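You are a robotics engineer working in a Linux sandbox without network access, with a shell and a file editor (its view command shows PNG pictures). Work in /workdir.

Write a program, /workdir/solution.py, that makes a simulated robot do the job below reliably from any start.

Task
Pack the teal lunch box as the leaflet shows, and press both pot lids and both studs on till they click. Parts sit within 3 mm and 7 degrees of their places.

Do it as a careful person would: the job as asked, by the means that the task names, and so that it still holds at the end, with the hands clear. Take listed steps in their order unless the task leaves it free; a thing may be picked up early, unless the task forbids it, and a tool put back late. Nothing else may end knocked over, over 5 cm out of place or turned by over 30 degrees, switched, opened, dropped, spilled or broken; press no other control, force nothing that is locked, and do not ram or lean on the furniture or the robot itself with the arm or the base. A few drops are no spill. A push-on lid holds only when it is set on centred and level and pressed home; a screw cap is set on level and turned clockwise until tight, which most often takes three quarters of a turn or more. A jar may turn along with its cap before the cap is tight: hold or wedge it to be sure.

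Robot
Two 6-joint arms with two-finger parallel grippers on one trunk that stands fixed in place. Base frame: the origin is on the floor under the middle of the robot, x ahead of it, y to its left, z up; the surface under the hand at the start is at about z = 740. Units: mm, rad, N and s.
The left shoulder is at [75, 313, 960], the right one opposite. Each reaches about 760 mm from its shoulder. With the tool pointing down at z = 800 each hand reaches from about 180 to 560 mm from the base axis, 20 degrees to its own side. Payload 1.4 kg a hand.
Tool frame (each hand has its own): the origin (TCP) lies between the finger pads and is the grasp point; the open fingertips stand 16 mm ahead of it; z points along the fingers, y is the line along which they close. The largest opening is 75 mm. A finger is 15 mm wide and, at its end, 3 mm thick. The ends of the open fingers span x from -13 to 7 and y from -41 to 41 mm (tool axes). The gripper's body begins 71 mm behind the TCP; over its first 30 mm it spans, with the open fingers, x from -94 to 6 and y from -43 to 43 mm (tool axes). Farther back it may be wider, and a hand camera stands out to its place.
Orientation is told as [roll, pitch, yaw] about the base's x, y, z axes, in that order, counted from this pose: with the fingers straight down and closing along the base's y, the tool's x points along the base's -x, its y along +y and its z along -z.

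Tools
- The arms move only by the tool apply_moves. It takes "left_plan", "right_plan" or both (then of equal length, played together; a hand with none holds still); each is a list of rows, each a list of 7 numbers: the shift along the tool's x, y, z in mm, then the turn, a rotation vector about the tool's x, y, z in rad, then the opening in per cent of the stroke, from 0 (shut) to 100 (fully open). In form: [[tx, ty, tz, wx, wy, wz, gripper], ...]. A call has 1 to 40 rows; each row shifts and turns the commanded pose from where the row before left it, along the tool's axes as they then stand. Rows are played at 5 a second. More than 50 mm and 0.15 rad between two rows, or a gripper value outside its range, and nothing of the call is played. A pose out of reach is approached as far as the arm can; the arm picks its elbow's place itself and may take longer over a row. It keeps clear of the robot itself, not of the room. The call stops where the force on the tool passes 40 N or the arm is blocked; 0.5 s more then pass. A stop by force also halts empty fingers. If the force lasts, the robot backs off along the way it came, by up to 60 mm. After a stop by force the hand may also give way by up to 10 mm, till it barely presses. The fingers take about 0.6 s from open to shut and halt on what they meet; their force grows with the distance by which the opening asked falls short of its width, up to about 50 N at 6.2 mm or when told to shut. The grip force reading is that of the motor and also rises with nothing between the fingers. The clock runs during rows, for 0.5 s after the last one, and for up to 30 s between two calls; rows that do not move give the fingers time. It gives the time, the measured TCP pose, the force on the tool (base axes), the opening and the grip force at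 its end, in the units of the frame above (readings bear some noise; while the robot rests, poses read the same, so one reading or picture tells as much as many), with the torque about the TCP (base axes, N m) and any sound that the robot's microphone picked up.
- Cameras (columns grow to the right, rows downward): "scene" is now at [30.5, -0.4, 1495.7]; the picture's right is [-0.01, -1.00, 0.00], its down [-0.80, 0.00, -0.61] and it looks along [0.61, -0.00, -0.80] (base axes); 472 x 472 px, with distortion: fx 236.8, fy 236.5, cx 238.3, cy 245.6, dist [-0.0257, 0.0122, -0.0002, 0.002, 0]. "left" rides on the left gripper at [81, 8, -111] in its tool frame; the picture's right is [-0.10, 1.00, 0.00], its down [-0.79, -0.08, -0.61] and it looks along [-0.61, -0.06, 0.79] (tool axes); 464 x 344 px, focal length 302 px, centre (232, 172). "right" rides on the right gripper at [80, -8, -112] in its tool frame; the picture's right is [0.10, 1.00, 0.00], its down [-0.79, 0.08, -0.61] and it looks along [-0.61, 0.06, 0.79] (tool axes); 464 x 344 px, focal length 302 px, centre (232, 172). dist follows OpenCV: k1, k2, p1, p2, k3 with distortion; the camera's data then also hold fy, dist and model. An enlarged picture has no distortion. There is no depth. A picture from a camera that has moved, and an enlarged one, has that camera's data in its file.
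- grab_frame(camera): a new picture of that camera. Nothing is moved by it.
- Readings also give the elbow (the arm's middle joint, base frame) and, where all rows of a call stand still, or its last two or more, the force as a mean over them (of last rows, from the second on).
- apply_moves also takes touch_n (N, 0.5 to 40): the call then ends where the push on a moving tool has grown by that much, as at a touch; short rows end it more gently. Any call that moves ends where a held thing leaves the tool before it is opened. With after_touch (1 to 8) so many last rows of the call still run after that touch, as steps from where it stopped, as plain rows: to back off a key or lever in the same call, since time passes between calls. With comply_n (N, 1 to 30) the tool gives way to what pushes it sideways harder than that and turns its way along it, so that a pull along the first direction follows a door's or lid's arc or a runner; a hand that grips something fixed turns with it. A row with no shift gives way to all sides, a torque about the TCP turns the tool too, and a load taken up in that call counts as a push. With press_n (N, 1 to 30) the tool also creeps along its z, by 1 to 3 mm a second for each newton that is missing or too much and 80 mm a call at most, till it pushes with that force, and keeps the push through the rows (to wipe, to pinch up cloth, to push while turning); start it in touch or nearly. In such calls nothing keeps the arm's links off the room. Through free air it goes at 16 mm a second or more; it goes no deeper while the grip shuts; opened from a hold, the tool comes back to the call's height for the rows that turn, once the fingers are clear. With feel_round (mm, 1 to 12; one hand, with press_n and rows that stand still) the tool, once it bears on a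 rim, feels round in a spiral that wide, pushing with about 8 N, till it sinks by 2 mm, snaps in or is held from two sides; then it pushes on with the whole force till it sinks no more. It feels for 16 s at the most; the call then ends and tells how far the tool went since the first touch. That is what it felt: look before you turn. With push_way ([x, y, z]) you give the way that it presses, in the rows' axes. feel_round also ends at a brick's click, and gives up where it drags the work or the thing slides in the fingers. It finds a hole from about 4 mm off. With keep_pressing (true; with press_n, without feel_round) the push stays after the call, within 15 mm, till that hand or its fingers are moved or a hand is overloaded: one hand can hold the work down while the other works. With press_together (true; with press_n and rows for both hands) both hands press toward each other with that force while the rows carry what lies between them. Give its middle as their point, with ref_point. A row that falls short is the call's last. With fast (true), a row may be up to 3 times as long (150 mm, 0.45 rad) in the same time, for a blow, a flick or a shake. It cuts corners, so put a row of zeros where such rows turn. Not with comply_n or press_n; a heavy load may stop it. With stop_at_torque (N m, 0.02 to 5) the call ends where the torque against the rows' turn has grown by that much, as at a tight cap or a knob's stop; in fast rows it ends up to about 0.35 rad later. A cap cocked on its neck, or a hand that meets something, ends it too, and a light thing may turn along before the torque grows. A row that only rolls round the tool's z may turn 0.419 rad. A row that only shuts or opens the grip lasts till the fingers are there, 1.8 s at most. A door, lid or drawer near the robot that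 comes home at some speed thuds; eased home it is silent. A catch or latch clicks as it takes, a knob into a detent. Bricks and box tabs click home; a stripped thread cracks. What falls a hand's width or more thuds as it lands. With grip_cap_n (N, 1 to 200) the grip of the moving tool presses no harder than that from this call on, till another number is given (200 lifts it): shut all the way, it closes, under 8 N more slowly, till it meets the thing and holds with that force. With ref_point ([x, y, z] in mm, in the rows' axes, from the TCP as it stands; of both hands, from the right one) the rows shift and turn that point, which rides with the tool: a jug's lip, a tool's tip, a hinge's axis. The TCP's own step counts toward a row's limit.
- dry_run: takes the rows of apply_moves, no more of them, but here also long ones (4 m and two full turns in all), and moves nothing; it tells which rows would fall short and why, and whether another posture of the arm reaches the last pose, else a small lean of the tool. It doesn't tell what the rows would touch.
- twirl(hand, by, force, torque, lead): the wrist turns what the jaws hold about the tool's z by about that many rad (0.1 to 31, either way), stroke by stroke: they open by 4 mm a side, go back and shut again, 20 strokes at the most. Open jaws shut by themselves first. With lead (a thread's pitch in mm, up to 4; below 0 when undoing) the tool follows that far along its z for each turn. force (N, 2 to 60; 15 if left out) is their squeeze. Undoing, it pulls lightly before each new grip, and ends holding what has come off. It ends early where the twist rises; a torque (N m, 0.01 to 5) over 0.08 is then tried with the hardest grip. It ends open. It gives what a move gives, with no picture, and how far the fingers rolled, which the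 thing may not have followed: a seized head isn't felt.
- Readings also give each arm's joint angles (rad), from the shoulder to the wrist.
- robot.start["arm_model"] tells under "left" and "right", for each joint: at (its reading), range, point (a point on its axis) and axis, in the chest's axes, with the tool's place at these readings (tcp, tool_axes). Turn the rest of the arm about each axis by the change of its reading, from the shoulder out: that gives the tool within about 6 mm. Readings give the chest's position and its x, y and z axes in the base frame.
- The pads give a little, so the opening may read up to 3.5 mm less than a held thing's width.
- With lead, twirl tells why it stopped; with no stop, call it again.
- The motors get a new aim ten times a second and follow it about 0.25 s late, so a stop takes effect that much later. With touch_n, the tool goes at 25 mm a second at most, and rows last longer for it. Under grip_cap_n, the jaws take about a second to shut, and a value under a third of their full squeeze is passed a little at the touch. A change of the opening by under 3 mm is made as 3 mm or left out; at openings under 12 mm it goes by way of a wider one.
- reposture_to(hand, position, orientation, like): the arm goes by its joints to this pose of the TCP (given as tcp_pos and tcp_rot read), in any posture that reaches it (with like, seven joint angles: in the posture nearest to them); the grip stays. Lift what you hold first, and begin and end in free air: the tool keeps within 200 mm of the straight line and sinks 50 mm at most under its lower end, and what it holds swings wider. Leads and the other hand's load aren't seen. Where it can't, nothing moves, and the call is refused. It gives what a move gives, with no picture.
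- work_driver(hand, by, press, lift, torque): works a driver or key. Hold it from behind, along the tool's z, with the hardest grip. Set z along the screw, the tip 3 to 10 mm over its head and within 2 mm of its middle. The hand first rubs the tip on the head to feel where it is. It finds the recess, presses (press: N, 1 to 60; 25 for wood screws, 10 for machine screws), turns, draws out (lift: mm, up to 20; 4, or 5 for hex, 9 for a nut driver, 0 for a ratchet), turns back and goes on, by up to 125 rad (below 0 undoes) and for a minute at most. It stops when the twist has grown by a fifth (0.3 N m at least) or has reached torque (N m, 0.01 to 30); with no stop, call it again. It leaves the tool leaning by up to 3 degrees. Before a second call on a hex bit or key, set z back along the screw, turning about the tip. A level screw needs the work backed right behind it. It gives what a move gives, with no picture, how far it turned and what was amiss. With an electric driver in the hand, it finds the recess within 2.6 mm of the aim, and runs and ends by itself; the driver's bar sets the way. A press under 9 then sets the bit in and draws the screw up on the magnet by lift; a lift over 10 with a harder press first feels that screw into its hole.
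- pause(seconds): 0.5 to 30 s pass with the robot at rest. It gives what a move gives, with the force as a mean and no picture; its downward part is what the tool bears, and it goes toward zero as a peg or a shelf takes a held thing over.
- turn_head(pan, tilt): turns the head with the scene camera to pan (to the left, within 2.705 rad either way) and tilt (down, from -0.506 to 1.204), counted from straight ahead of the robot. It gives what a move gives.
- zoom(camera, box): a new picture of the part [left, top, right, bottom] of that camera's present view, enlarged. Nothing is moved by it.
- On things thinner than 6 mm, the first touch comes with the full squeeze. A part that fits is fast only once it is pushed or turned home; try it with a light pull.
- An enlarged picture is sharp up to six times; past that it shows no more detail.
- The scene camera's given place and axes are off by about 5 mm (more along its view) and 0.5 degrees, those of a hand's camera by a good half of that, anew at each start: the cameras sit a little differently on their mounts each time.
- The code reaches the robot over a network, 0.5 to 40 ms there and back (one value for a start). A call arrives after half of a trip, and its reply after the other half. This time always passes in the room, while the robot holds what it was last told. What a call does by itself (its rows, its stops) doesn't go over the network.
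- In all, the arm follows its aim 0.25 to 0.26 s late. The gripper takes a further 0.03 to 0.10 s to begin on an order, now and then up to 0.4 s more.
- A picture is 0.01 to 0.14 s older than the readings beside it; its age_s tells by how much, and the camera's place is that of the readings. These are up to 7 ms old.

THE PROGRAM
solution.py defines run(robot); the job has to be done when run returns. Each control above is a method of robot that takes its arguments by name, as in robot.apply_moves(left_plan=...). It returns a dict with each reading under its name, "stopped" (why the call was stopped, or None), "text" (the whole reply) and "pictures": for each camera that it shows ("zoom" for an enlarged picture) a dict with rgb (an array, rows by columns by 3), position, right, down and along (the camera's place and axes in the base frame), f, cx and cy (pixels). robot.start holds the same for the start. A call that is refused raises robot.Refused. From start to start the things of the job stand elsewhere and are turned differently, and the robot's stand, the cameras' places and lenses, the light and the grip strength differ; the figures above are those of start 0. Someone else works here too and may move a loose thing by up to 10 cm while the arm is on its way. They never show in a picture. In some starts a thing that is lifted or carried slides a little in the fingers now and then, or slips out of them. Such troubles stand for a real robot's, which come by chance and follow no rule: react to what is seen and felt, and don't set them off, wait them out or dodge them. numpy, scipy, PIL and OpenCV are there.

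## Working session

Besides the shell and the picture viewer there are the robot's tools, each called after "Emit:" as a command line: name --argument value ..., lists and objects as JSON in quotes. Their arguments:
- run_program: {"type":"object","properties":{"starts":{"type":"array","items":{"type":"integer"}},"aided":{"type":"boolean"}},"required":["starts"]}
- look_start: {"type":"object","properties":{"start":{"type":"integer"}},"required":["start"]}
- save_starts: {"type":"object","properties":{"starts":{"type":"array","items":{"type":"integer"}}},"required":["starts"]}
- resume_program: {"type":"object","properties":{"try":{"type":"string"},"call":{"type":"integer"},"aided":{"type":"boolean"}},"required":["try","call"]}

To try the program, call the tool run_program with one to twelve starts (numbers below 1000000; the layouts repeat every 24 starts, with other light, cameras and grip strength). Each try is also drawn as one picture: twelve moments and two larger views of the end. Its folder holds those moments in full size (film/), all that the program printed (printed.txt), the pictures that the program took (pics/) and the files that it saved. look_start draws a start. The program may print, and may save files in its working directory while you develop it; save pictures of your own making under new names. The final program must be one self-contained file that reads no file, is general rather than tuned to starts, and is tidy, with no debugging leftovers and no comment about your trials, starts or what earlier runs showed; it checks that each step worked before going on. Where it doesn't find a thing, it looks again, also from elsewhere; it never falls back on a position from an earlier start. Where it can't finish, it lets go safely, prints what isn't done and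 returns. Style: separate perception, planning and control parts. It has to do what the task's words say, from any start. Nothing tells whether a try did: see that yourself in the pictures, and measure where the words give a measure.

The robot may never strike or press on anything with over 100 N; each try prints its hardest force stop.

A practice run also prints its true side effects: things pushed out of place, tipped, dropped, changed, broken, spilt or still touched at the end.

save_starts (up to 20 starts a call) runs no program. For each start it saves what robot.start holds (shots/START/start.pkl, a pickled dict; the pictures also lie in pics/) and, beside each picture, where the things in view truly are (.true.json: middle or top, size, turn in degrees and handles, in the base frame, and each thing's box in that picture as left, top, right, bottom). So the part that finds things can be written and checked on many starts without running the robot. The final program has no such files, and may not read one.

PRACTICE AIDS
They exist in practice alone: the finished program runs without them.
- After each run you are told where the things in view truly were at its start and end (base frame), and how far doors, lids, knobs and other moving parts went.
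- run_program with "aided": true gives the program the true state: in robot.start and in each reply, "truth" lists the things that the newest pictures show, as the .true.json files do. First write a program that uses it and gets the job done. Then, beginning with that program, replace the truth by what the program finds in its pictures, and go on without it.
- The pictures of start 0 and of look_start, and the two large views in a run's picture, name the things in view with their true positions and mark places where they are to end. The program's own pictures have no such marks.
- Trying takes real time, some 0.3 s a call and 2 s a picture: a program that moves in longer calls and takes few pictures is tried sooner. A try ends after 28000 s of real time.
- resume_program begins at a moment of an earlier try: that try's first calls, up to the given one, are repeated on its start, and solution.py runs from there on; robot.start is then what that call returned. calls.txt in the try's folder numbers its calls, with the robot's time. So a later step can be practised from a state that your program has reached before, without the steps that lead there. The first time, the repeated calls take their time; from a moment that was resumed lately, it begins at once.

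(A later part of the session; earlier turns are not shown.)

```bash
cd /workdir; cat src/g_plan.py
```

```text
# ----------------------------------------------------------------------------------------------
# Planning: grasps, stopovers, routes and viewpoints
# ----------------------------------------------------------------------------------------------

OPEN_TO_TAKE, OPEN_TO_RETAKE, OPEN_TO_LEAVE = 8.0, 2.5, 1.0  # the least room for the fingers beyond the thing's width
PASSING, BACK_OFF = 12.0, 100.0  # when a thing changes hands: the same room, and how far a hand draws back


def finger_points():
    """Points through both fingers: x, y beyond the opening, z, the side, and how far out in the finger (0 to 1)."""
    points = []
    for z in (16, 13, 10, 6, 2, -2, -6, -10, -15, -21, -28, -35, -42, -50):
        x0, x1, y0, y1 = (np.interp(-z, -FINGER[:, 0], column) for column in FINGER.T[1:])
        for x in np.linspace(x0, x1, 2 + int((x1 - x0) / (4.5 if z > -20 else 12))):
            points += [(x, side * (y0 + out * (y1 - y0)), z, side, out) for out in (0, 0.5, 1) for side in (-1, 1)]
    return np.float32(points)


def surface_points(corners, spacing):
    """Points all over a convex piece."""
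    solid, low, high = Solid(corners), corners.min(axis=0), corners.max(axis=0)
    grid = np.stack(np.meshgrid(*(np.linspace(a, b, 2 + int((b - a) / spacing)) for a, b in zip(low, high))), -1)
    return np.float32(np.vstack([grid[np.abs(solid.distance(grid)) < 0.3 * spacing], corners[::1 + len(corners) // 40]]))


FINGER_POINTS = finger_points()
BODY_POINTS = np.vstack([surface_points(PALM, 22), surface_points(CAMERA, 22), WRIST], dtype=np.float32)


def swept_fingers(widths, openings):
    """For each grip, points through the room that the fingers sweep from the opening to the width."""
    widths, openings = np.float32(widths)[:, None], np.float32(openings)[:, None]
    points = np.tile(FINGER_POINTS[:, :3], (len(widths), 1, 1))
    points[..., 1] += FINGER_POINTS[:, 3] * (widths + FINGER_POINTS[:, 4] * (openings - widths)) / 2
    return points


HAND_POINTS = np.vstack([swept_fingers([0], [STROKE])[0], BODY_POINTS])


def carried(poses, points):
    """The points in each of the poses."""
    poses = np.float32(poses)
    return points @ poses[:, :3, :3].transpose(0, 2, 1) + poses[:, None, :3, 3]


class Terrain:
    """The height of all that the hand must not touch, on three maps with ever wider margins."""

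    MARGINS, CORNER, SHAPE = (0, 3, 8), np.float32([-60, -850]), (1000, 1700)
    BOUNDS = [block((-60, 166), both(1700), (TABLE, 918)), block((775, 900), both(1700), (TABLE, 1100))]  # robot, wall

    def __init__(self, pieces=()):
        self.maps = np.full((len(self.MARGINS), *self.SHAPE), TABLE, np.float32)
        for corners in sorted([*pieces, *self.BOUNDS], key=lambda piece: piece[:, 2].max()):
            hull, top = cv2.convexHull(np.int32((corners[:, :2] - self.CORNER)[:, ::-1] * 8)), corners[:, 2].max()
            for heights, margin in zip(self.maps, self.MARGINS):
                cv2.fillConvexPoly(heights, hull, float(top), shift=3)
                cv2.polylines(heights, [hull], True, float(top), max(2 * margin - 1, 1), shift=3)

    def clearance(self, points, maps=(-1,)):
        """How far each set of points is above each of those maps."""
        rows, columns = (np.clip(np.int32(points[..., k] - self.CORNER[k] + 0.5), 0, self.SHAPE[k] - 1) for k in (0, 1))
        cells = rows * self.SHAPE[1] + columns
        return [(points[..., 2] - self.maps[k].take(cells)).min(axis=-1) for k in maps]

    def crowding(self, tools, widths, spare):
        """A cost for tool poses that grows as the hand comes near anything, and is infinite if it touches."""
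        swept = swept_fingers(widths, np.minimum(widths + spare, STROKE))
        tight, near, wide = self.clearance(carried(tools, swept), (0, 1, 2))
        body, = self.clearance(carried(tools, BODY_POINTS))
        cost = 0.12 * np.clip(4 - tight, 0, 5) + 1.2 * (near < -0.3) + 0.4 * (wide < -0.3) + 0.04 * np.clip(20 - body, 0, 20)
        return np.where((tight > -0.3) & (body > 4), cost + 2.0 * (wide < -20) * (spare > OPEN_TO_LEAVE), np.inf)


@dataclass(eq=False)
class Grasps:
    """Ways to hold a kind of thing, as the tool's poses in its axes; its symmetries give the rest."""
    poses: np.ndarray
    widths: np.ndarray
    costs: np.ndarray


def pinch_offsets(half):
    """Where the pads may bear on a face that reaches so far from its middle."""
    if half < 12:
        return {0.0} | {way * max(least - half, half - 5) for way in (-1, 1) for least in (8.5, 10)}
    offsets = [0, half - 5, half - 10, half - 15] + ([12, 40] if half > 60 else [])
    return {way * offset for offset in offsets for way in (-1, 1)}


@cache
def grasps_of(kind):
    halves, axes, found = np.array(kind.size) / 2, np.eye(3), []
    for closing in {2: (0, 1, 2), 4: (0, 2), ROUND: (0,)}[kind.sides]:
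        across = [k for k in range(3) if k != closing]
        offsets = [pinch_offsets(halves[k]) if kind.sides != ROUND or k == 2 else {0.0} for k in across]
        for angle in np.radians(np.arange(0, 360, 7.5)) if kind.size[closing] < STROKE - 6 else ():
            along = np.cos(angle) * axes[across[0]] + np.sin(angle) * axes[across[1]]
            R = np.array([np.cross(axes[closing], along), axes[closing], along]).T
            for pinch in np.array(list(itertools.product(*offsets))) @ axes[across]:
                margins = np.maximum(halves - np.abs(pinch), 0)[across]
                if (pinch * along).max() < 0.01 and (np.count_nonzero(pinch) < 2 or margins.min() > 9):
                    depth = min(margins.min(), 14) + 16 - PINCH
                    edge_on = kind.size[closing] < 6  # the camera cannot tell how a plate sits that is held by its faces
                    found.append((pose(R, pinch) @ shift(0, 0, -PINCH), kind.size[closing],
                                  0.07 * (21 - depth) + 4.0 * edge_on))
    poses, widths, costs = map(np.array, zip(*found))
    hand = np.concatenate([swept_fingers(widths + 10, widths + 10)[:, ::3], np.tile(BODY_POINTS, (len(widths), 1, 1))], 1)
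    points, free = carried(poses, hand), np.ones(len(poses), bool)
    for solid, _ in kind.solids:
        low, high = solid.corners.min(axis=0) - 1, solid.corners.max(axis=0) + 1
        free &= ~((points > low) & (points < high)).all(axis=2).any(axis=1)
    return Grasps(poses[free], widths[free], costs[free])


def held(thing):
    """The one grasp in which a thing is held."""
    return Grasps(inverse(thing.grip)[None], np.array([thing.width]), np.zeros(1))


def askew(tools, skew, swing):
    """Tool poses turned about the pads for more reach, so that these meet a thing's faces at an angle.

    Skew tips the pads, and the thing will tip to meet them; swing turns them about the upright.
    """
    pads = tools @ shift(0, 0, PINCH) @ spin(EX, skew)
    pads[..., :3, :3] = turn(EZ * np.radians(swing)) @ pads[..., :3, :3]
    return pads @ shift(0, 0, -PINCH)


def tipped(thing, tool, grip):
    """The tool shifted so that a thing in skewed pads can tip over its foot to meet them."""
    pinch = apply(tool, PINCH * EZ)
    foot = np.r_[pinch[:2], apply(thing.pose, thing.kind.corners)[:, 2].min()]
    return shift(*(foot - apply(tool @ grip @ inverse(thing.pose), foot)) * (1, 1, 0)) @ tool


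def room_between(width, tools, widths):
    """The room left between a hand at an opening and the other hand, in each of its poses in the first one's axes."""
    tips = carried(tools, swept_fingers(widths, widths + PASSING + 2)[:, ::2])
    body, room = carried(tools, BODY_POINTS), np.full(len(tools), np.inf)
    pieces = [np.vstack(pair) for pair in zip(fingers(width), fingers(width + PASSING))]
    for solid, margin in [(Solid(piece), 0) for piece in pieces] + [(Solid(piece), 12) for piece in (PALM, CAMERA, WRIST)]:
        room = np.min([room, solid.distance(tips).min(axis=1) - margin, solid.distance(body).min(axis=1) - 12], axis=0)
    return room


def strain(mount, tools, middle):
    """A cost for tool poses that grows with the lean, the weight's lever and nearness to the arm's limits."""
    cost, down = np.full(len(tools), np.inf), np.flatnonzero(tools[:, 2, 2] < -np.cos(np.radians(58)))
    tools = tools[down]
    ease = np.minimum(mount.ease(tools), mount.ease(raised(tools, 70)) + 0.4)
    arm = np.linalg.norm((tools[:, :2, 3] + PINCH * tools[:, :2, 2] - middle[:2]), axis=1)
    lean = np.arccos(np.clip(-tools[:, 2, 2], 0, 1))
    cost[down] = np.where(ease > 0, 1.5 * (1 - np.minimum(ease, 1)) ** 2 + 0.8 * lean ** 2 + 0.025 * arm, np.inf)
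    return cost


@dataclass(eq=False)
class Leg:
    """One carry: the hand, its pose in the thing's axes, and whether it goes right to the goal."""
    hand: str
    grasp: np.ndarray
    width: float
    cost: float
    direct: bool = False
    skew: float = 0.0
    swing: float = 0.0
    offer: np.ndarray = None  # the pose of the other tool, if that hands the thing over

    @property
    def spare(self):
        return 0.4 * abs(self.skew) + 0.6 * abs(self.swing)

    def tool(self, T):
        """Where the tool takes the thing in that pose."""
        return askew(T @ self.grasp, self.skew, self.swing)


class Planner:
    LEG_COST, HANDOVER_COST = 3.0, 8.0
    SLANTS = sorted(itertools.product(range(-24, 25, 4), (0,)), key=np.linalg.norm) + [
        (skew, swing * way) for swing in (20, 28, 34, 40) for skew in (0, 4, -4) for way in (-1, 1)]  # best first
    OFFERS = np.array([pose(R) for R in Rotation.random(3000, random_state=0).as_matrix()])
    COLUMNS = [cylinder(80, (TABLE, 1250), centre=(60, y)) for y in (-300, 300)]  # the arms' bases
    CLEARANCE = 20.0  # under the hand and its load on the way

    def __init__(self, world, mounts):
        self.world, self.mounts = world, mounts

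    def terrain(self, but=None, columns=True):
        pieces = [apply(T, solid.corners) for T, solid, _ in self.world.solids(but)]
        return Terrain([*pieces, COUNTER + self.world.middle, *self.COLUMNS * columns])

    def rate(self, kind, T, terrain, spare, grasps=None, hands=HANDS, slant=(0, 0)):
        """For a thing in a pose: the cost of each grasp, by hand, symmetry and grasp."""
        grasps = grasps or grasps_of(kind)
        tools = askew(((T @ kind.symmetries)[:, None] @ grasps.poses).reshape(-1, 4, 4), *slant)
        costs = np.array([strain(self.mounts[hand], tools, T[:3, 3]) for hand in hands])
        widths, useful = np.tile(grasps.widths, len(kind.symmetries)), np.flatnonzero(np.isfinite(costs).any(axis=0))
        for part in np.array_split(useful, 1 + len(useful) // 300):
            costs[:, part] += terrain.crowding(tools[part], widths[part], spare)
        return costs.reshape(len(hands), len(kind.symmetries), -1)

    def first_leg(self, thing, goal, spare=OPEN_TO_TAKE):
        """The first carry of the cheapest way to the goal, with changes of grip on the table or in the air."""
        kind, terrain, grasps = thing.kind, self.terrain(but=thing), grasps_of(thing.kind)
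        direct, slants, taking = self.rate(kind, goal, terrain, OPEN_TO_LEAVE).min(axis=1), [], []
        for skew, swing in self.SLANTS:
            size, toll = abs(skew) + abs(swing), 0.15 * abs(skew) + 0.4 * abs(swing)
            if not taking or (np.min(taking, axis=(0, 2)) + direct).min() > 2.0 + 0.1 * size + toll:
                costs = self.rate(kind, thing.pose, terrain, spare + 0.4 * size, slant=(skew, swing))
                taking.append(costs + grasps.costs * (1 + size / 3) + toll)
                slants.append((skew, swing))
        taking = np.array(taking)
        start = taking.min(axis=(0, 2))
        total = start + direct
        if total.min() > start.min() + self.LEG_COST + 1:
            onward = self.ways_on(kind, terrain, direct)[0]
            total = start + onward
            for hand, grasp in np.array(np.unravel_index(start.argsort(axis=None)[:40], start.shape)).T:
                passed = self.handover(HANDS[hand], kind, grasps.poses[grasp], grasps.widths[grasp], onward,
                                       total.min() - start[hand, grasp] if np.isfinite(start[hand, grasp]) else 0)
                if passed is not None:
                    total[hand, grasp] = start[hand, grasp] + passed.cost
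        if not np.isfinite(total.min()):
            return self.first_leg(thing, goal, OPEN_TO_RETAKE) if spare == OPEN_TO_TAKE else None
        hand, grasp = np.unravel_index(total.argmin(), total.shape)
        slant, symmetry = np.unravel_index(taking[:, hand, :, grasp].argmin(), (len(slants), len(kind.symmetries)))
        return Leg(HANDS[hand], kind.symmetries[symmetry] @ grasps.poses[grasp], grasps.widths[grasp], total.min(),
                   total.min() >= (start + direct)[hand, grasp], *slants[slant])

    def ways_on(self, kind, terrain, direct):
        """The cost of the rest of the way, with up to two stopovers: for each hand and grasp, and from each stopover."""
        poses, costs = self.stopovers(kind, terrain)
        flat = costs.reshape(len(poses), direct.size)
        taking = flat + np.tile(grasps_of(kind).costs, len(HANDS)) + self.LEG_COST
        onward = direct.ravel()
        for _ in range(2):
            rest = (taking + onward).min(axis=1)
            onward = np.minimum(onward, (flat + rest[:, None]).min(axis=0, initial=np.inf))
        return onward.reshape(direct.shape), rest

    def change_of_grip(self, hand, thing, goal):
        """The best way on for a held thing: a free spot to put it on, and a handover if that is better. Or None."""
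        kind, terrain = thing.kind, self.terrain()
        onward, rest = self.ways_on(kind, terrain, self.rate(kind, goal, terrain, OPEN_TO_LEAVE).min(axis=1))
        poses, costs = self.stopovers(kind, terrain, held(thing), [hand])
        costs = costs.ravel() + np.minimum(rest, 100)
        best = costs.min(initial=np.inf)
        return (poses[costs.argmin()] if np.isfinite(best) else None,
                self.handover(hand, kind, inverse(thing.grip), thing.width, onward, best))

    def handover(self, hand, kind, grasp, width, onward, limit):
        """The best leg that begins with the other hand taking a thing from this one, if it costs less than the limit."""
        taker, grasps, best = 1 - HANDS.index(hand), grasps_of(kind), None
        tools = (inverse(grasp) @ kind.symmetries)[:, None] @ grasps.poses
        costs = np.where(tools[..., 2, 2] < -0.15, self.HANDOVER_COST + grasps.costs + onward[taker], np.inf)
        order = np.array(np.unravel_index(costs.argsort(axis=None), costs.shape))[:, :(costs < limit).sum()]
        for symmetries, picks in np.array_split(order[:, :1200], 8, axis=1) if kind.topples else ():
            if len(picks) and costs[symmetries[0], picks[0]] < limit:
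                room = room_between(width, tools[symmetries, picks], grasps.widths[picks])
                rated = np.where(room > 2.5, costs[symmetries, picks] + 0.25 * np.clip(10 - room, 0, 10), np.inf)
                for k in rated.argsort()[:8]:
                    if rated[k] < limit and (offer := self.offer(hand, tools[symmetries[k], picks[k]])) is not None:
                        best, limit = Leg(HANDS[taker], kind.symmetries[symmetries[k]] @ grasps.poses[picks[k]],
                                          grasps.widths[picks[k]], rated[k], offer=offer), rated[k]
        return best

    def offer(self, hand, other):
        """A pose of a tool in free air for which the other tool can be at that pose from it; or None."""
        giving = shift(400, 0, 970) @ self.OFFERS
        worth = np.full(len(giving), np.inf)
        for name, tools in zip((hand, HANDS[1 - HANDS.index(hand)]), (giving, giving @ other)):
            mount, inward = self.mounts[name], tools[:, 1, 2] * (-1 if name == "left" else 1)
            worth = np.min([worth, mount.ease(tools), mount.ease(tools @ shift(0, 0, -BACK_OFF)), 3 * (inward - 0.4),
                            3 * (0.45 - tools[:, 2, 2])], axis=0)
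        return giving[worth.argmax()] if worth.max() > 0.3 else None

    def stopovers(self, kind, terrain, grasps=None, hands=HANDS):
        """Poses on free spots of the table, and the cost of each grasp there by hand."""
        grasps, poses, costs = grasps or grasps_of(kind), [], []
        spots, bare = self.free_spots(terrain, kind.radius), Terrain()
        for rest in kind.rests:
            tools = (rest @ kind.symmetries)[:, None] @ grasps.poses
            symmetry, grasp = np.nonzero(tools[..., 2, 2] < -np.cos(np.radians(58)))
            tools, rest = tools[symmetry, grasp] @ np.eye(4), kind.standing(rest, TABLE)
            crowding = bare.crowding(shift(450, 0, rest[2, 3]) @ tools, grasps.widths[grasp], OPEN_TO_TAKE)
            tools, grasp, crowding = (a[np.isfinite(crowding)] for a in (tools, grasp, crowding))
            upright_round = kind.sides == ROUND and abs(rest[2, 2]) > 0.5
            for spot, yaw in itertools.product(spots, range(0, 1 if upright_round else 360, 30)):
                T = shift(*spot, 0) @ spin(EZ, yaw)
                placed, cost = raised(T @ tools, rest[2, 3]), np.full((len(hands), len(grasps.costs)), np.inf)
                for row, hand in zip(cost, hands):
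                    each = strain(self.mounts[hand], placed, T[:3, 3]) + crowding + 0.1 / kind.steadiness(rest)
                    useful = np.flatnonzero(np.isfinite(each))
                    blocked = terrain.clearance(carried(placed[useful], BODY_POINTS[::3]))[0] < 12
                    np.minimum.at(row, grasp[useful[~blocked]], each[useful[~blocked]])
                poses.append(T @ rest)
                costs.append(cost)
        return poses, np.float32(costs).reshape(len(poses), len(hands), len(grasps.costs))

    def free_spots(self, terrain, radius):
        """Up to three places on the bare table, apart from each other, with the most room about them."""
        room = cv2.distanceTransform(np.uint8(terrain.maps[-1] < TABLE + 1), cv2.DIST_L2, 3)
        grid = [np.array([x, y]) for x in range(250, 420, 10) for y in np.arange(-380, 381, 10) + self.world.middle[1]]
        spots = []

        def worth(spot):
            space = room[tuple(np.int32(spot - Terrain.CORNER))] - radius
            return min(space, 50) - 0.04 * abs(spot[1]) - 0.05 * abs(spot[0] - 330) if space > 8 else -np.inf

        for spot in sorted(grid, key=worth, reverse=True):
            if len(spots) < 3 and worth(spot) > -np.inf and all(np.linalg.norm(spot - s) > 110 for s in spots):
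                spots.append(spot)
        return spots

    def put_down(self, hand, thing, goal):
        """The goal in that turn among a held thing's symmetries which suits the hand best, or None."""
        costs = self.rate(thing.kind, goal, self.terrain(), OPEN_TO_LEAVE, held(thing), [hand]).ravel()
        return goal @ thing.kind.symmetries[costs.argmin()] if np.isfinite(costs.min()) else None

    def opening(self, tool, width, thing, least):
        """The widest useful opening of the fingers about a thing that keeps them off its neighbours."""
        openings = np.minimum(width + np.array([22, 18, 14, 11, 8, 6, 4]).clip(least), STROKE)
        swept = carried(np.tile(tool, (len(openings), 1, 1)), swept_fingers(np.full(len(openings), width), openings))
        tight, near = self.terrain(but=thing).clearance(swept, (0, 1))
        free = np.flatnonzero(near > min(tight[-1], 1.0) - 1.0)
        return openings[free[0] if len(free) else -1]

    def route(self, hand, start, goal, load=None):
        """Stretches of poses that lead low but clear from start to above the goal: up, over by the joints, down."""
        mount, terrain = self.mounts[hand], self.terrain(columns=False)
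        points = [HAND_POINTS]
        if load is not None:
            points += [np.float32(apply(load.grip, surface_points(solid.corners, 10))) for solid, _ in load.kind.solids]
        points = np.vstack(points)

        def lifts(poses):
            return np.maximum(self.CLEARANCE - terrain.clearance(carried(poses, points))[0], 0)

        first, last = (within_reach(mount, raised(T, lift)) for T, lift in zip((start, goal), lifts([start, goal])))
        a, b, best = mount.joints(first), mount.joints(last), None
        shares = np.linspace(0, 1, 3 + int(np.abs(b - a).max() / 0.03))
        for bulge in (0, 0.3, 0.6, 1.0):
            inward = bulge * (HOME - (a + b) / 2) * (0, 1, 1, 1, 1, 0)
            poses = np.array([mount.tool(a + (b - a) * s + 4 * s * (1 - s) * inward) for s in shares])
            poses = poses if load is None else kept_level(mount, poses, shares)
            needed = maximum_filter1d(lifts(poses), 5)
            poses[:, 2, 3] += arch(shares, needed)
            worth = min(mount.ease(poses).min(), -0.1) - needed.max() / 1000 - bulge / 20
            if best is None or worth > best[0]:
                best = worth, poses
            if worth > -0.2:
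                break
        return [[best[1][0]], list(best[1]), [last]]

    def lookouts(self):
        """Points to look at in order to see the whole table."""
        return [np.array([x, self.world.middle[1] + y, TABLE]) for y in (420, 140, -140, -420) for x in (250, 430, 610)]

    def viewpoint(self, hand, point, distance, roll=0.0):
        """A tool pose, clear of all things, from which the hand's camera looks at a point; or None."""
        mount, poses, costs = self.mounts[hand], [], []
        for yaw, lean, farther in itertools.product(range(-180, 180, 15), range(-45, 46, 15), (1, 1.25, 1.5)):
            T = spin(EZ, yaw) @ spin(EY, -lean) @ pose(DOWN)
            sight = unit(T[:3, :3] @ (-0.45, 0, 0.89))
            poses.append(pose(T[:3, :3], point - distance * farther * sight - T[:3, :3] @ mount.eye[:3, 3]))
            costs.append(abs(lean) / 50 + 3 * farther)
        poses = np.array(poses)
        clearance, = self.terrain().clearance(carried(poses, HAND_POINTS))
        eyes = carried(poses, mount.eye[None, :3, 3])[:, 0]
        costs = costs + np.abs(mount.kinematics.joints(poses)[:, 5] - roll)
        costs[(mount.ease(poses) < 0.4) | (clearance < 55) | (eyes[:, 0] < min(point[0], 200))] = np.inf
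        return poses[costs.argmin()] if np.isfinite(costs.min()) else None


def within_reach(mount, T):
    """T, drawn a little towards the arm's base if it is too far for the arm."""
    inward = unit((mount.kinematics.base - T[:3, 3]) * (1, 1, 0))
    return next((near for step in range(0, 25, 3) if mount.ease(near := shift(*inward * step) @ T) > -0.1), T)


def arch(xs, heights):
    """The lowest line over the heights that never dips."""
    points = np.c_[np.r_[xs, xs[0], xs[-1]], np.r_[heights, -1, -1]]
    top = np.sort([k for k in ConvexHull(points).vertices if k < len(xs)])
    return np.interp(xs, xs[top], heights[top])


def kept_level(mount, poses, shares):
    """The poses turned so that a load tips no more on the way than it must, if the arm can follow that."""
    level = poses.copy()
    for T, share in zip(level, shares):
        up = unit((1 - share) * poses[0, 2, :3] + share * poses[-1, 2, :3])
        T[:3, :3] = turn_onto(T[:3, :3] @ up, EZ) @ T[:3, :3]
    return level if mount.ease(level).min() > min(mount.ease(poses).min(), 0.1) - 0.1 else poses
```

```bash
cd /workdir; cat src/i_job.py src/h_arm.py
```

```text
# ----------------------------------------------------------------------------------------------
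# Control: the job, step by step
# ----------------------------------------------------------------------------------------------

class Job:
    ATTEMPTS = 10  # for any one step

    def __init__(self, robot):
        self.robot, self.world = robot, World()
        self.arms = {hand: Arm(robot, hand) for hand in HANDS}
        self.eyes = Eyes(robot, self.world)
        self.planner = Planner(self.world, {hand: arm.mount for hand, arm in self.arms.items()})
        self.done = {}  # seat: the thing that is in it
        self.leeway = dict.fromkeys(LEAFLET, 1.8)  # mm, for a part that nothing guides; it grows with each try

    def do(self):
        """Tells whether all seats were filled; either way the hands end empty and clear."""
        finished = (self.persist(self.prepare) and all(self.persist(self.fill, seat) for seat in CONTENTS)
                    and self.persist(self.review) and all(self.persist(self.fill, seat) for seat in LEAFLET))
        self.persist(self.retire)
        return finished

    def persist(self, step, *arguments):
        """Repeat a step till it tells that it has worked."""
        troubled = False
        for _ in range(self.ATTEMPTS):
            try:
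                if troubled:
                    self.recover()
                troubled = False
                if step(*arguments):
                    return True
            except Trouble as trouble:
                print(f"Trying again: {trouble}")
                troubled = True
        return False

    def recover(self):
        """Get both hands clear of all things, and empty unless they are seen to hold their load; then look anew."""
        for arm in self.arms.values():
            if arm.load is None and not arm.opening:
                arm.open(arm.width + 10)
            self.rise(arm)
            if arm.load is not None and arm.width < min(3.0, arm.load.width - 4):
                arm.load.lose(arm.pose)
                arm.load = None
            if arm.load is not None and arm.load not in self.eyes.look(arm):
                self.put_aside(arm)
        self.survey()

    def retire(self):
        for arm in self.arms.values():
            if arm.load is not None:
                self.put_aside(arm)
        self.clear()
        return True

    # Getting about

    def travel(self, arm, goal):
        """Bring the hand above a pose, clear of all things."""
        if arm.load is None:
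            arm.opening = STROKE
        arm.move(*self.planner.route(arm.hand, arm.pose, goal, arm.load), rest=1)

    def rise(self, arm):
        arm.move(self.planner.route(arm.hand, arm.pose, arm.pose, arm.load)[0], stride=18)

    def clear(self, but=None):
        for arm in self.arms.values():
            if arm is not but and gap(arm.pose, arm.park)[0] > 60:
                self.travel(arm, arm.park)

    def use(self, hand):
        self.clear(but=self.arms[hand])
        return self.arms[hand]

    def use_nearer(self, point):
        return self.use("left" if point[1] > 0 else "right")

    # Looking

    def prepare(self):
        """Find the things, and learn the arms' errors from the box. Tells whether that stood still meanwhile."""
        box = self.world.box
        self.world.forget()
        for arm in self.arms.values():
            arm.mount.forget()
        self.eyes.face_table()
        self.survey()
        before = box.pose
        if before is None or not all(self.calibrate(self.use(hand)) for hand in reversed(HANDS)):
            return False
        self.survey()
        if box.pose is None or np.any(np.array(gap(box.pose, before)) > (6.0, 3.0)):
            return False
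        self.scout(self.world.things)
        return True

    def calibrate(self, arm):
        """Tells whether the hand has seen the box from several sides."""
        views = (self.regard(arm, self.world.box.pose[:3, 3], 250, roll, gauge=True) for roll in (0.0, 1.2, -1.2))
        return sum(self.world.box in seen for seen in views) >= 2

    def survey(self):
        self.clear()
        self.eyes.survey()

    def regard(self, arm, point, distance, roll=0.0, gauge=False):
        """Look at a point with a hand's camera. Gives the known things that are seen."""
        viewpoint = self.planner.viewpoint(arm.hand, point, distance, roll)
        if viewpoint is None:
            return set()
        self.travel(arm, viewpoint)
        return self.eyes.look(arm, gauge)

    def scout(self, things):
        """Search the table with the hands' cameras while any of the things is lost."""
        spots = [thing.spot for thing in things if thing.pose is None and thing.spot is not None]
        for point in spots + self.planner.lookouts():
            if any(thing.pose is None for thing in things):
                self.regard(self.use_nearer(point), point, 280)
                self.world.search(self.eyes.last, self.world.lost())

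    def find(self, thing, hints):
        """Look for a thing that the last picture did not bear out: in that picture, then from elsewhere."""
        thing.lose(hints[0].pose)
        self.world.search(self.eyes.last, [thing], hints=hints)
        if thing.pose is None:
            self.regard(self.use_nearer(thing.spot), thing.spot, 260)
            self.world.search(self.eyes.last, [thing], hints=hints)
        if thing.pose is not None:
            self.eyes.missed.discard(thing)

    def review(self):
        """Look at the loose food once more, and count it as not yet packed till it is found to sit right."""
        for seat in [seat for seat in self.done if not seat.entry]:
            self.world.unpack(self.done.pop(seat))
            self.allow(seat)
        self.clear()
        self.eyes.inspect(self.world.box)
        for thing in [thing for thing, fit in self.eyes.fits.items() if thing.kind.soft and fit.quality < 0.35]:
            self.find(thing, [Guess(thing.pose, LYING_LEVEL, 0.15)])
        return True

    def watch(self, arm, *things):
        """Look, and make sure that the load and those things are seen, and that nothing has gone from its place."""
        seen = self.eyes.look(arm)
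        self.eyes.missed |= set(things) - seen - self.eyes.unclear
        if arm.load not in seen:
            raise Trouble(f"the {arm.load} is not seen in the fingers")
        if self.eyes.missed:
            raise Trouble(f"the {next(iter(self.eyes.missed))} is not where it was")

    # Filling a seat

    def goal(self, seat):
        if self.world.box.pose is None:
            raise Trouble("the lunch box is not found")
        return self.world.box.pose @ (seat.pose if seat.base is None else self.done[seat.base].packed @ seat.pose)

    def fill(self, seat):
        """Bring a part one leg nearer to a seat. Tells whether one is in it."""
        if not self.filled(seat):
            self.carry(seat)
        return self.filled(seat)

    def filled(self, seat):
        for thing in self.world.loose(seat.kind):
            if seat not in self.done and (thing.clicked if seat.snap else self.sits(thing, seat)):
                thing.pose = thing.pose if self.sits(thing, seat) else self.goal(seat)
                self.world.pack(thing)
                self.done[seat], self.eyes.unclear = thing, set()
        return seat in self.done

    def sits(self, thing, seat):
        if thing.pose is None:
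            return False
        distance, angle = gap(thing.pose, thing.kind.likest(self.goal(seat), thing.pose))
        return distance < (4.0 if seat.entry else self.leeway[seat]) and angle < 5.0

    def allow(self, seat):
        self.leeway[seat] = min(self.leeway[seat] + 0.2, 2.8)

    def carry(self, seat):
        arm, direct = next((arm for arm in self.arms.values() if arm.load is not None), None), True
        if arm is None:
            thing, leg = self.choose(seat)
            arm, direct = self.use(leg.hand), leg.direct
            if not self.take(arm, thing, leg):
                return
        turned = self.planner.put_down(arm.hand, arm.load, self.goal(seat)) if direct else None
        if turned is None or not self.put_in(arm, seat, turned):
            spot, handover = self.planner.change_of_grip(arm.hand, arm.load, self.goal(seat))
            if handover is None:
                self.set_down(arm, spot)
            else:
                self.hand_over(arm, handover)

    def choose(self, seat):
        """The part that is best taken for a seat, and how."""
        free = self.world.loose(seat.kind)
        if self.eyes.missed or any(thing.pose is None for thing in free):
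            self.survey()
        if all(thing.pose is None for thing in free):
            self.scout(free[:1])
        legs = [(thing, self.planner.first_leg(thing, self.goal(seat))) for thing in free if thing.pose is not None]
        legs = [(thing, leg) for thing, leg in legs if leg is not None]
        if not legs:
            raise Trouble(f"no {seat} is found that can be taken")
        return min(legs, key=lambda item: item[1].cost)

    def take(self, arm, thing, leg):
        """Pick a thing up; but not if, from near by, it lies otherwise than was planned for."""
        planned = thing.pose
        self.travel(arm, leg.tool(planned))
        if thing not in self.eyes.look(arm):
            self.find(thing, [Guess(planned, LYING_LEVEL, 0.15)])
            return False
        if self.eyes.missed or max(gap(thing.pose, planned)) > 10:
            return False
        target = leg.tool(thing.pose)
        arm.opening = self.planner.opening(target, leg.width + leg.spare, thing, least=6)
        arm.settle(within_reach(arm.mount, raised(target, arm.height(target) - 8)), 2.0)
        self.seize(arm, thing, leg)
        up = (arm.pose @ thing.grip @ inverse(thing.pose))[:3, 2]
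        arm.move([shift(*12 * up) @ arm.pose], stride=6)
        self.rise(arm)
        self.watch(arm)
        return True

    def seize(self, arm, thing, leg):
        """From just short of a thing, bring the fingers about it and shut them."""
        target = leg.tool(thing.pose)
        arm.move([target], stride=12)
        arm.settle(target, 1.5)
        lag = nudged(np.eye(4), difference(inverse(target) @ arm.pose, np.eye(4)) * (1, 0, 1, 0, 1, 0))
        arm.shut(thing.kind.squeeze)
        swing = leg.swing * np.clip((arm.width + 1.5 - leg.width) / (leg.spare + 1e-6), 0, 1)  # as much as is left
        grip = inverse(askew(thing.pose @ leg.grasp, 0, swing) @ lag) @ thing.pose
        if leg.skew:
            arm.move([tipped(thing, arm.pose, grip)], stride=4, free=False)
        if not leg.width - (15 if thing.kind.soft else 5.5) < arm.width < leg.width + 3 + leg.spare:
            raise Trouble(f"the fingers did not close on the {thing}")
        thing.grip, thing.spread, thing.width, arm.load = grip, HELD, leg.width, thing

    def hand_over(self, giver, leg):
        """Pass the load to the other hand, in the air."""
        thing, taker = giver.load, self.arms[leg.hand]
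        self.travel(giver, leg.offer)
        self.watch(giver)
        grip = thing.grip
        self.travel(taker, giver.pose @ grip @ leg.grasp @ shift(0, 0, -BACK_OFF))
        thing.pose, thing.spread, thing.grip = giver.pose @ grip, OFFERED, None
        try:
            for distance in (55, 25):
                taker.settle(thing.pose @ leg.grasp @ shift(0, 0, -distance), 2.0)
                if thing not in self.eyes.look(taker, partner=giver):
                    raise Trouble(f"the {thing} is not seen by the hand that is to take it")
            taker.open(leg.width + PASSING + 2)
            self.seize(taker, thing, leg)
        finally:
            keeper, other = (giver, taker) if taker.load is None else (taker, giver)
            if keeper is giver:
                thing.grip, thing.spread = grip, HELD
            other.load = None
            other.open(max(other.opening, other.width + PASSING))
            other.move([other.pose @ shift(0, 0, -BACK_OFF)], stride=12)
        self.clear(but=taker)
        self.watch(taker)

    def put_aside(self, arm):
        self.set_down(arm, self.planner.change_of_grip(arm.hand, arm.load, arm.load.pose)[0])

    def set_down(self, arm, spot):
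        """Put the load on a free spot of the table; with none, back where it was taken."""
        spot = None if spot is None else self.planner.put_down(arm.hand, arm.load, spot)
        spot = arm.load.pose if spot is None else spot
        self.travel(arm, spot @ inverse(arm.load.grip))
        self.eyes.look(arm)
        target = spot @ inverse(arm.load.grip)
        arm.settle(raised(target, 8), 2.0)
        arm.move([raised(target, 0.5)], stride=4, free=False)
        self.let_go(arm, spot[2, 3])

    def put_in(self, arm, seat, turned):
        """Bring the load into its seat and let it go. Tells whether it went in."""
        thing, above = arm.load, seat.entry + 5 if seat.entry else 36

        def target(height=0.0):
            return raised(thing.kind.likest(self.goal(seat), turned) @ inverse(thing.grip), height)

        self.travel(arm, turned @ inverse(thing.grip))
        self.watch(arm, self.world.box)
        arm.settle(target(arm.height(target()) - 6), 2.0)
        for scatter in (1.0, 1.5, 2.0):
            arm.move([target(above)], stride=12)
            self.watch(arm)
            arm.settle(target(above), 1.5)
            if arm.insert(target(seat.snap), seat.entry - seat.snap, scatter) if seat.entry else self.place(arm, target):
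                thing.clicked = seat.snap > 0 and arm.press(target())
                self.allow(seat)
                self.let_go(arm, self.goal(seat)[2, 3])
                return True
            thing.spread = HELD
        self.rise(arm)
        return False

    def place(self, arm, target):
        """Lower a load with room about it to its target, by sight. Tells whether it is down."""
        arm.move([target(1.5)], stride=8, free=False)
        if arm.height(target()) > 6.5:
            return False
        for tolerance in (0.8, 0.9, 1.0, 1.2, 1.5):
            self.eyes.look(arm, grip=False)
            if arm.miss(target(1.5), 0.2) < tolerance:
                break
            free = arm.height(target()) > 1.0
            arm.move([target(9)], [target(1.5)], stride=8, free=free)  # the joints stick on a short way, but not in a hop
        return True

    def let_go(self, arm, level):
        """Open the fingers, rise, and see how the thing lies; its origin should be at that level."""
        thing = arm.load
        left_at = arm.pose @ thing.grip
        resting = raised(levelled(left_at), level - left_at[2, 3])
        thing.pose, thing.spread, thing.grip, arm.load = resting, LET_GO, None, None
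        arm.open(self.planner.opening(arm.pose, thing.width, thing, least=4))
        self.rise(arm)
        self.clear()
        if thing not in self.eyes.inspect(thing) and not thing.clicked:
            self.find(thing, [Guess(resting, LYING_LEVEL, 0.15), Guess(left_at, LYING_ANYHOW, 0.05)])


def run(robot):
    job = Job(robot)
    if not job.do():
        print("Not done:", ", ".join(str(seat) for seat in LEAFLET if seat not in job.done))


# ----------------------------------------------------------------------------------------------
# Control: one arm
# ----------------------------------------------------------------------------------------------

class Trouble(Exception):
    """A step went otherwise than planned."""


class Arm:
    """Moves one tool to true poses."""

    STILL = np.zeros(6)
    ASIDES = np.array([(0, 0, 0), (0.7, 0.9, 0), (-0.7, -0.9, 0), (-0.9, 0.6, 0.6), (0.9, -0.6, -0.6),
                       (0, 1.8, 0), (0, -1.8, 0)])  # mm along the load's x and y, and degrees about the upright

    def __init__(self, robot, hand):
        self.robot, self.hand, self.load, self.opening = robot, hand, None, STROKE
        self.clicked = False
        self.note(robot.start)
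        self.aim, self.doubt = self.reading, 1.0  # the commanded pose, and its variance over that of the arm's lag
        self.given_eye = inverse(self.reading) @ given_pose(robot.start["pictures"][hand])
        self.mount = ArmMount(hand, self.given_eye)
        side = 1 if hand == "left" else -1
        self.park = shift(190, 520 * side, 1020) @ spin(EZ, 35 * side) @ pose(DOWN)

    def note(self, reply):
        R = Rotation.from_euler("xyz", reply[self.hand + "_tcp_rot"]).as_matrix()
        self.reading, self.width = pose(R @ DOWN, reply[self.hand + "_tcp_pos"]), reply[self.hand + "_gripper_width"]
        self.force = reply[self.hand + "_ft_force"]
        self.clicked |= any(sound in str(reply.get("heard")) for sound in ("snap", "click"))

    @property
    def pose(self):
        return self.mount.tool(self.mount.kinematics.joints(self.reading))

    @property
    def gape(self):
        """How far the fingers are apart; the pads give a little on what they hold."""
        return self.width + (self.load is not None)

    def play(self, steps, free=False, **options):
        """Run steps of the tool at the present opening. In free air, the readings tell where the aim lies."""
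        for first in range(0, len(steps), 40):
            rows = [[*map(float, step), float(100 * self.opening / STROKE)] for step in steps[first:first + 40]]
            try:
                reply = self.robot.apply_moves(**{self.hand + "_plan": rows}, **options)
            except self.robot.Refused as refusal:
                raise Trouble(f"a move was refused: {refusal}") from refusal
            self.note(reply)
            for row in rows:
                self.aim = self.aim @ nudged(np.eye(4), np.array(row[:6]))
            if reply["stopped"] or gap(self.aim, self.reading)[0] > (15 if free else 70):
                self.aim, self.doubt = self.reading, 9.0
            elif free:
                gain = self.doubt / (self.doubt + 1)
                self.aim, self.doubt = between(self.aim, self.reading, gain), gain + 0.15
            if reply["stopped"] and not options:
                raise Trouble(f"the {self.hand} arm was stopped: {reply['stopped']}")
            if "out of reach" in reply["text"]:
                self.aim, self.doubt = self.reading, 9.0
                raise Trouble(f"the {self.hand} arm does not reach there")
        return reply

    def move(self, *stretches, stride=45.0, rest=0, free=True):
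        """Pass through stretches of poses, each in even rows of at most stride mm."""
        path = [self.aim]
        for stretch in stretches:
            poses = path[-1:] + [self.mount.reading(T) for T in stretch]
            lengths = [max(gap(A, B)[0] / stride, gap(A, B)[1] / 7.5) + 1e-6 for A, B in itertools.pairwise(poses)]
            run = np.r_[0, np.cumsum(lengths)]
            if run[-1] > 0.05 or stretch is stretches[-1]:
                marks = np.linspace(0, run[-1], 1 + int(np.ceil(run[-1])))[1:]
                for index in np.interp(marks, run, np.arange(len(poses))):
                    before = min(int(index), len(poses) - 2)
                    path.append(between(poses[before], poses[before + 1], index - before))
        steps = [difference(inverse(A) @ B, np.eye(4)) for A, B in itertools.pairwise(path)]
        return self.play(steps + [self.STILL] * rest, free)

    def lowest(self, T):
        """The points of the load, or else of the pads, that are lowest with the tool at T."""
        if self.load is None:
            return np.array([(x, y * self.gape, PINCH) for x in (-10, 10) for y in (-0.5, 0.5)])
        points = apply(self.load.grip, self.load.kind.corners)
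        heights = apply(T, points)[:, 2]
        return points[heights < heights.min() + 4]

    def lag(self, T):
        """Where the lowest points are, from where T has them."""
        points = self.lowest(T)
        return apply(self.pose, points) - apply(T, points)

    def miss(self, T, height_counts=0.5):
        return np.linalg.norm(self.lag(T) * (1, 1, height_counts), axis=1).max()

    def height(self, T):
        return self.lag(T)[:, 2].mean()

    def settle(self, T, tolerance, stride=25.0):
        """Go straight to a pose, and correct until the readings are within the tolerance."""
        for _ in range(4):
            if self.miss(T) < tolerance:
                break
            self.move([T], stride=stride)

    def lower(self, T, level, entry):
        """Go down from a level over T, in short steps about the entry. Tells whether nothing stopped the load."""
        while level > -1:
            step = min(4 if level > entry - 10 else 11, level + 2)
            level -= step
            self.move([raised(T, level)], stride=step / 1.9, free=False)
            if self.height(T) > max(level + 5.5, 3.5):
                return False
        return self.height(T) < 3.5

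    def insert(self, T, entry, scatter):
        """Lower a close-fitting load to T; where it lands on an edge, try a little aside. Tells whether it is down."""
        for count, (x, y, yaw) in enumerate(self.ASIDES * (scatter, scatter, 1)):
            middle = T @ self.load.grip
            aside = nudged(middle, np.r_[middle[:3, :2] @ (x, y), 0, 0, np.radians(yaw)]) @ inverse(self.load.grip)
            level = self.height(T)
            if count:
                self.move([raised(aside, level + 3)], stride=6, free=False)
            if self.lower(aside, level, entry):
                return True
        return False

    def open(self, opening):
        self.opening = min(opening, STROKE)
        self.play([self.STILL])

    def shut(self, squeeze):
        self.opening, self.clicked = 0.0, False
        self.play([self.STILL], grip_cap_n=squeeze)
        self.play([self.STILL])

    def press(self, T):
        """Bear down below T, harder step by step, till something clicks; then ease off. Tells whether it clicked."""
        with contextlib.suppress(Trouble):  # a stop by force ends the push
            for depth in (*range(4, 24, 4), *range(26, 60, 6)):
                if not self.clicked and self.force[2] < 30:
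                    self.move([raised(T, -depth)], stride=2 + depth // 24, free=False)
        self.move([raised(T, max(self.height(T), 0) + 0.5)], stride=8, free=False)
        return self.clicked
```

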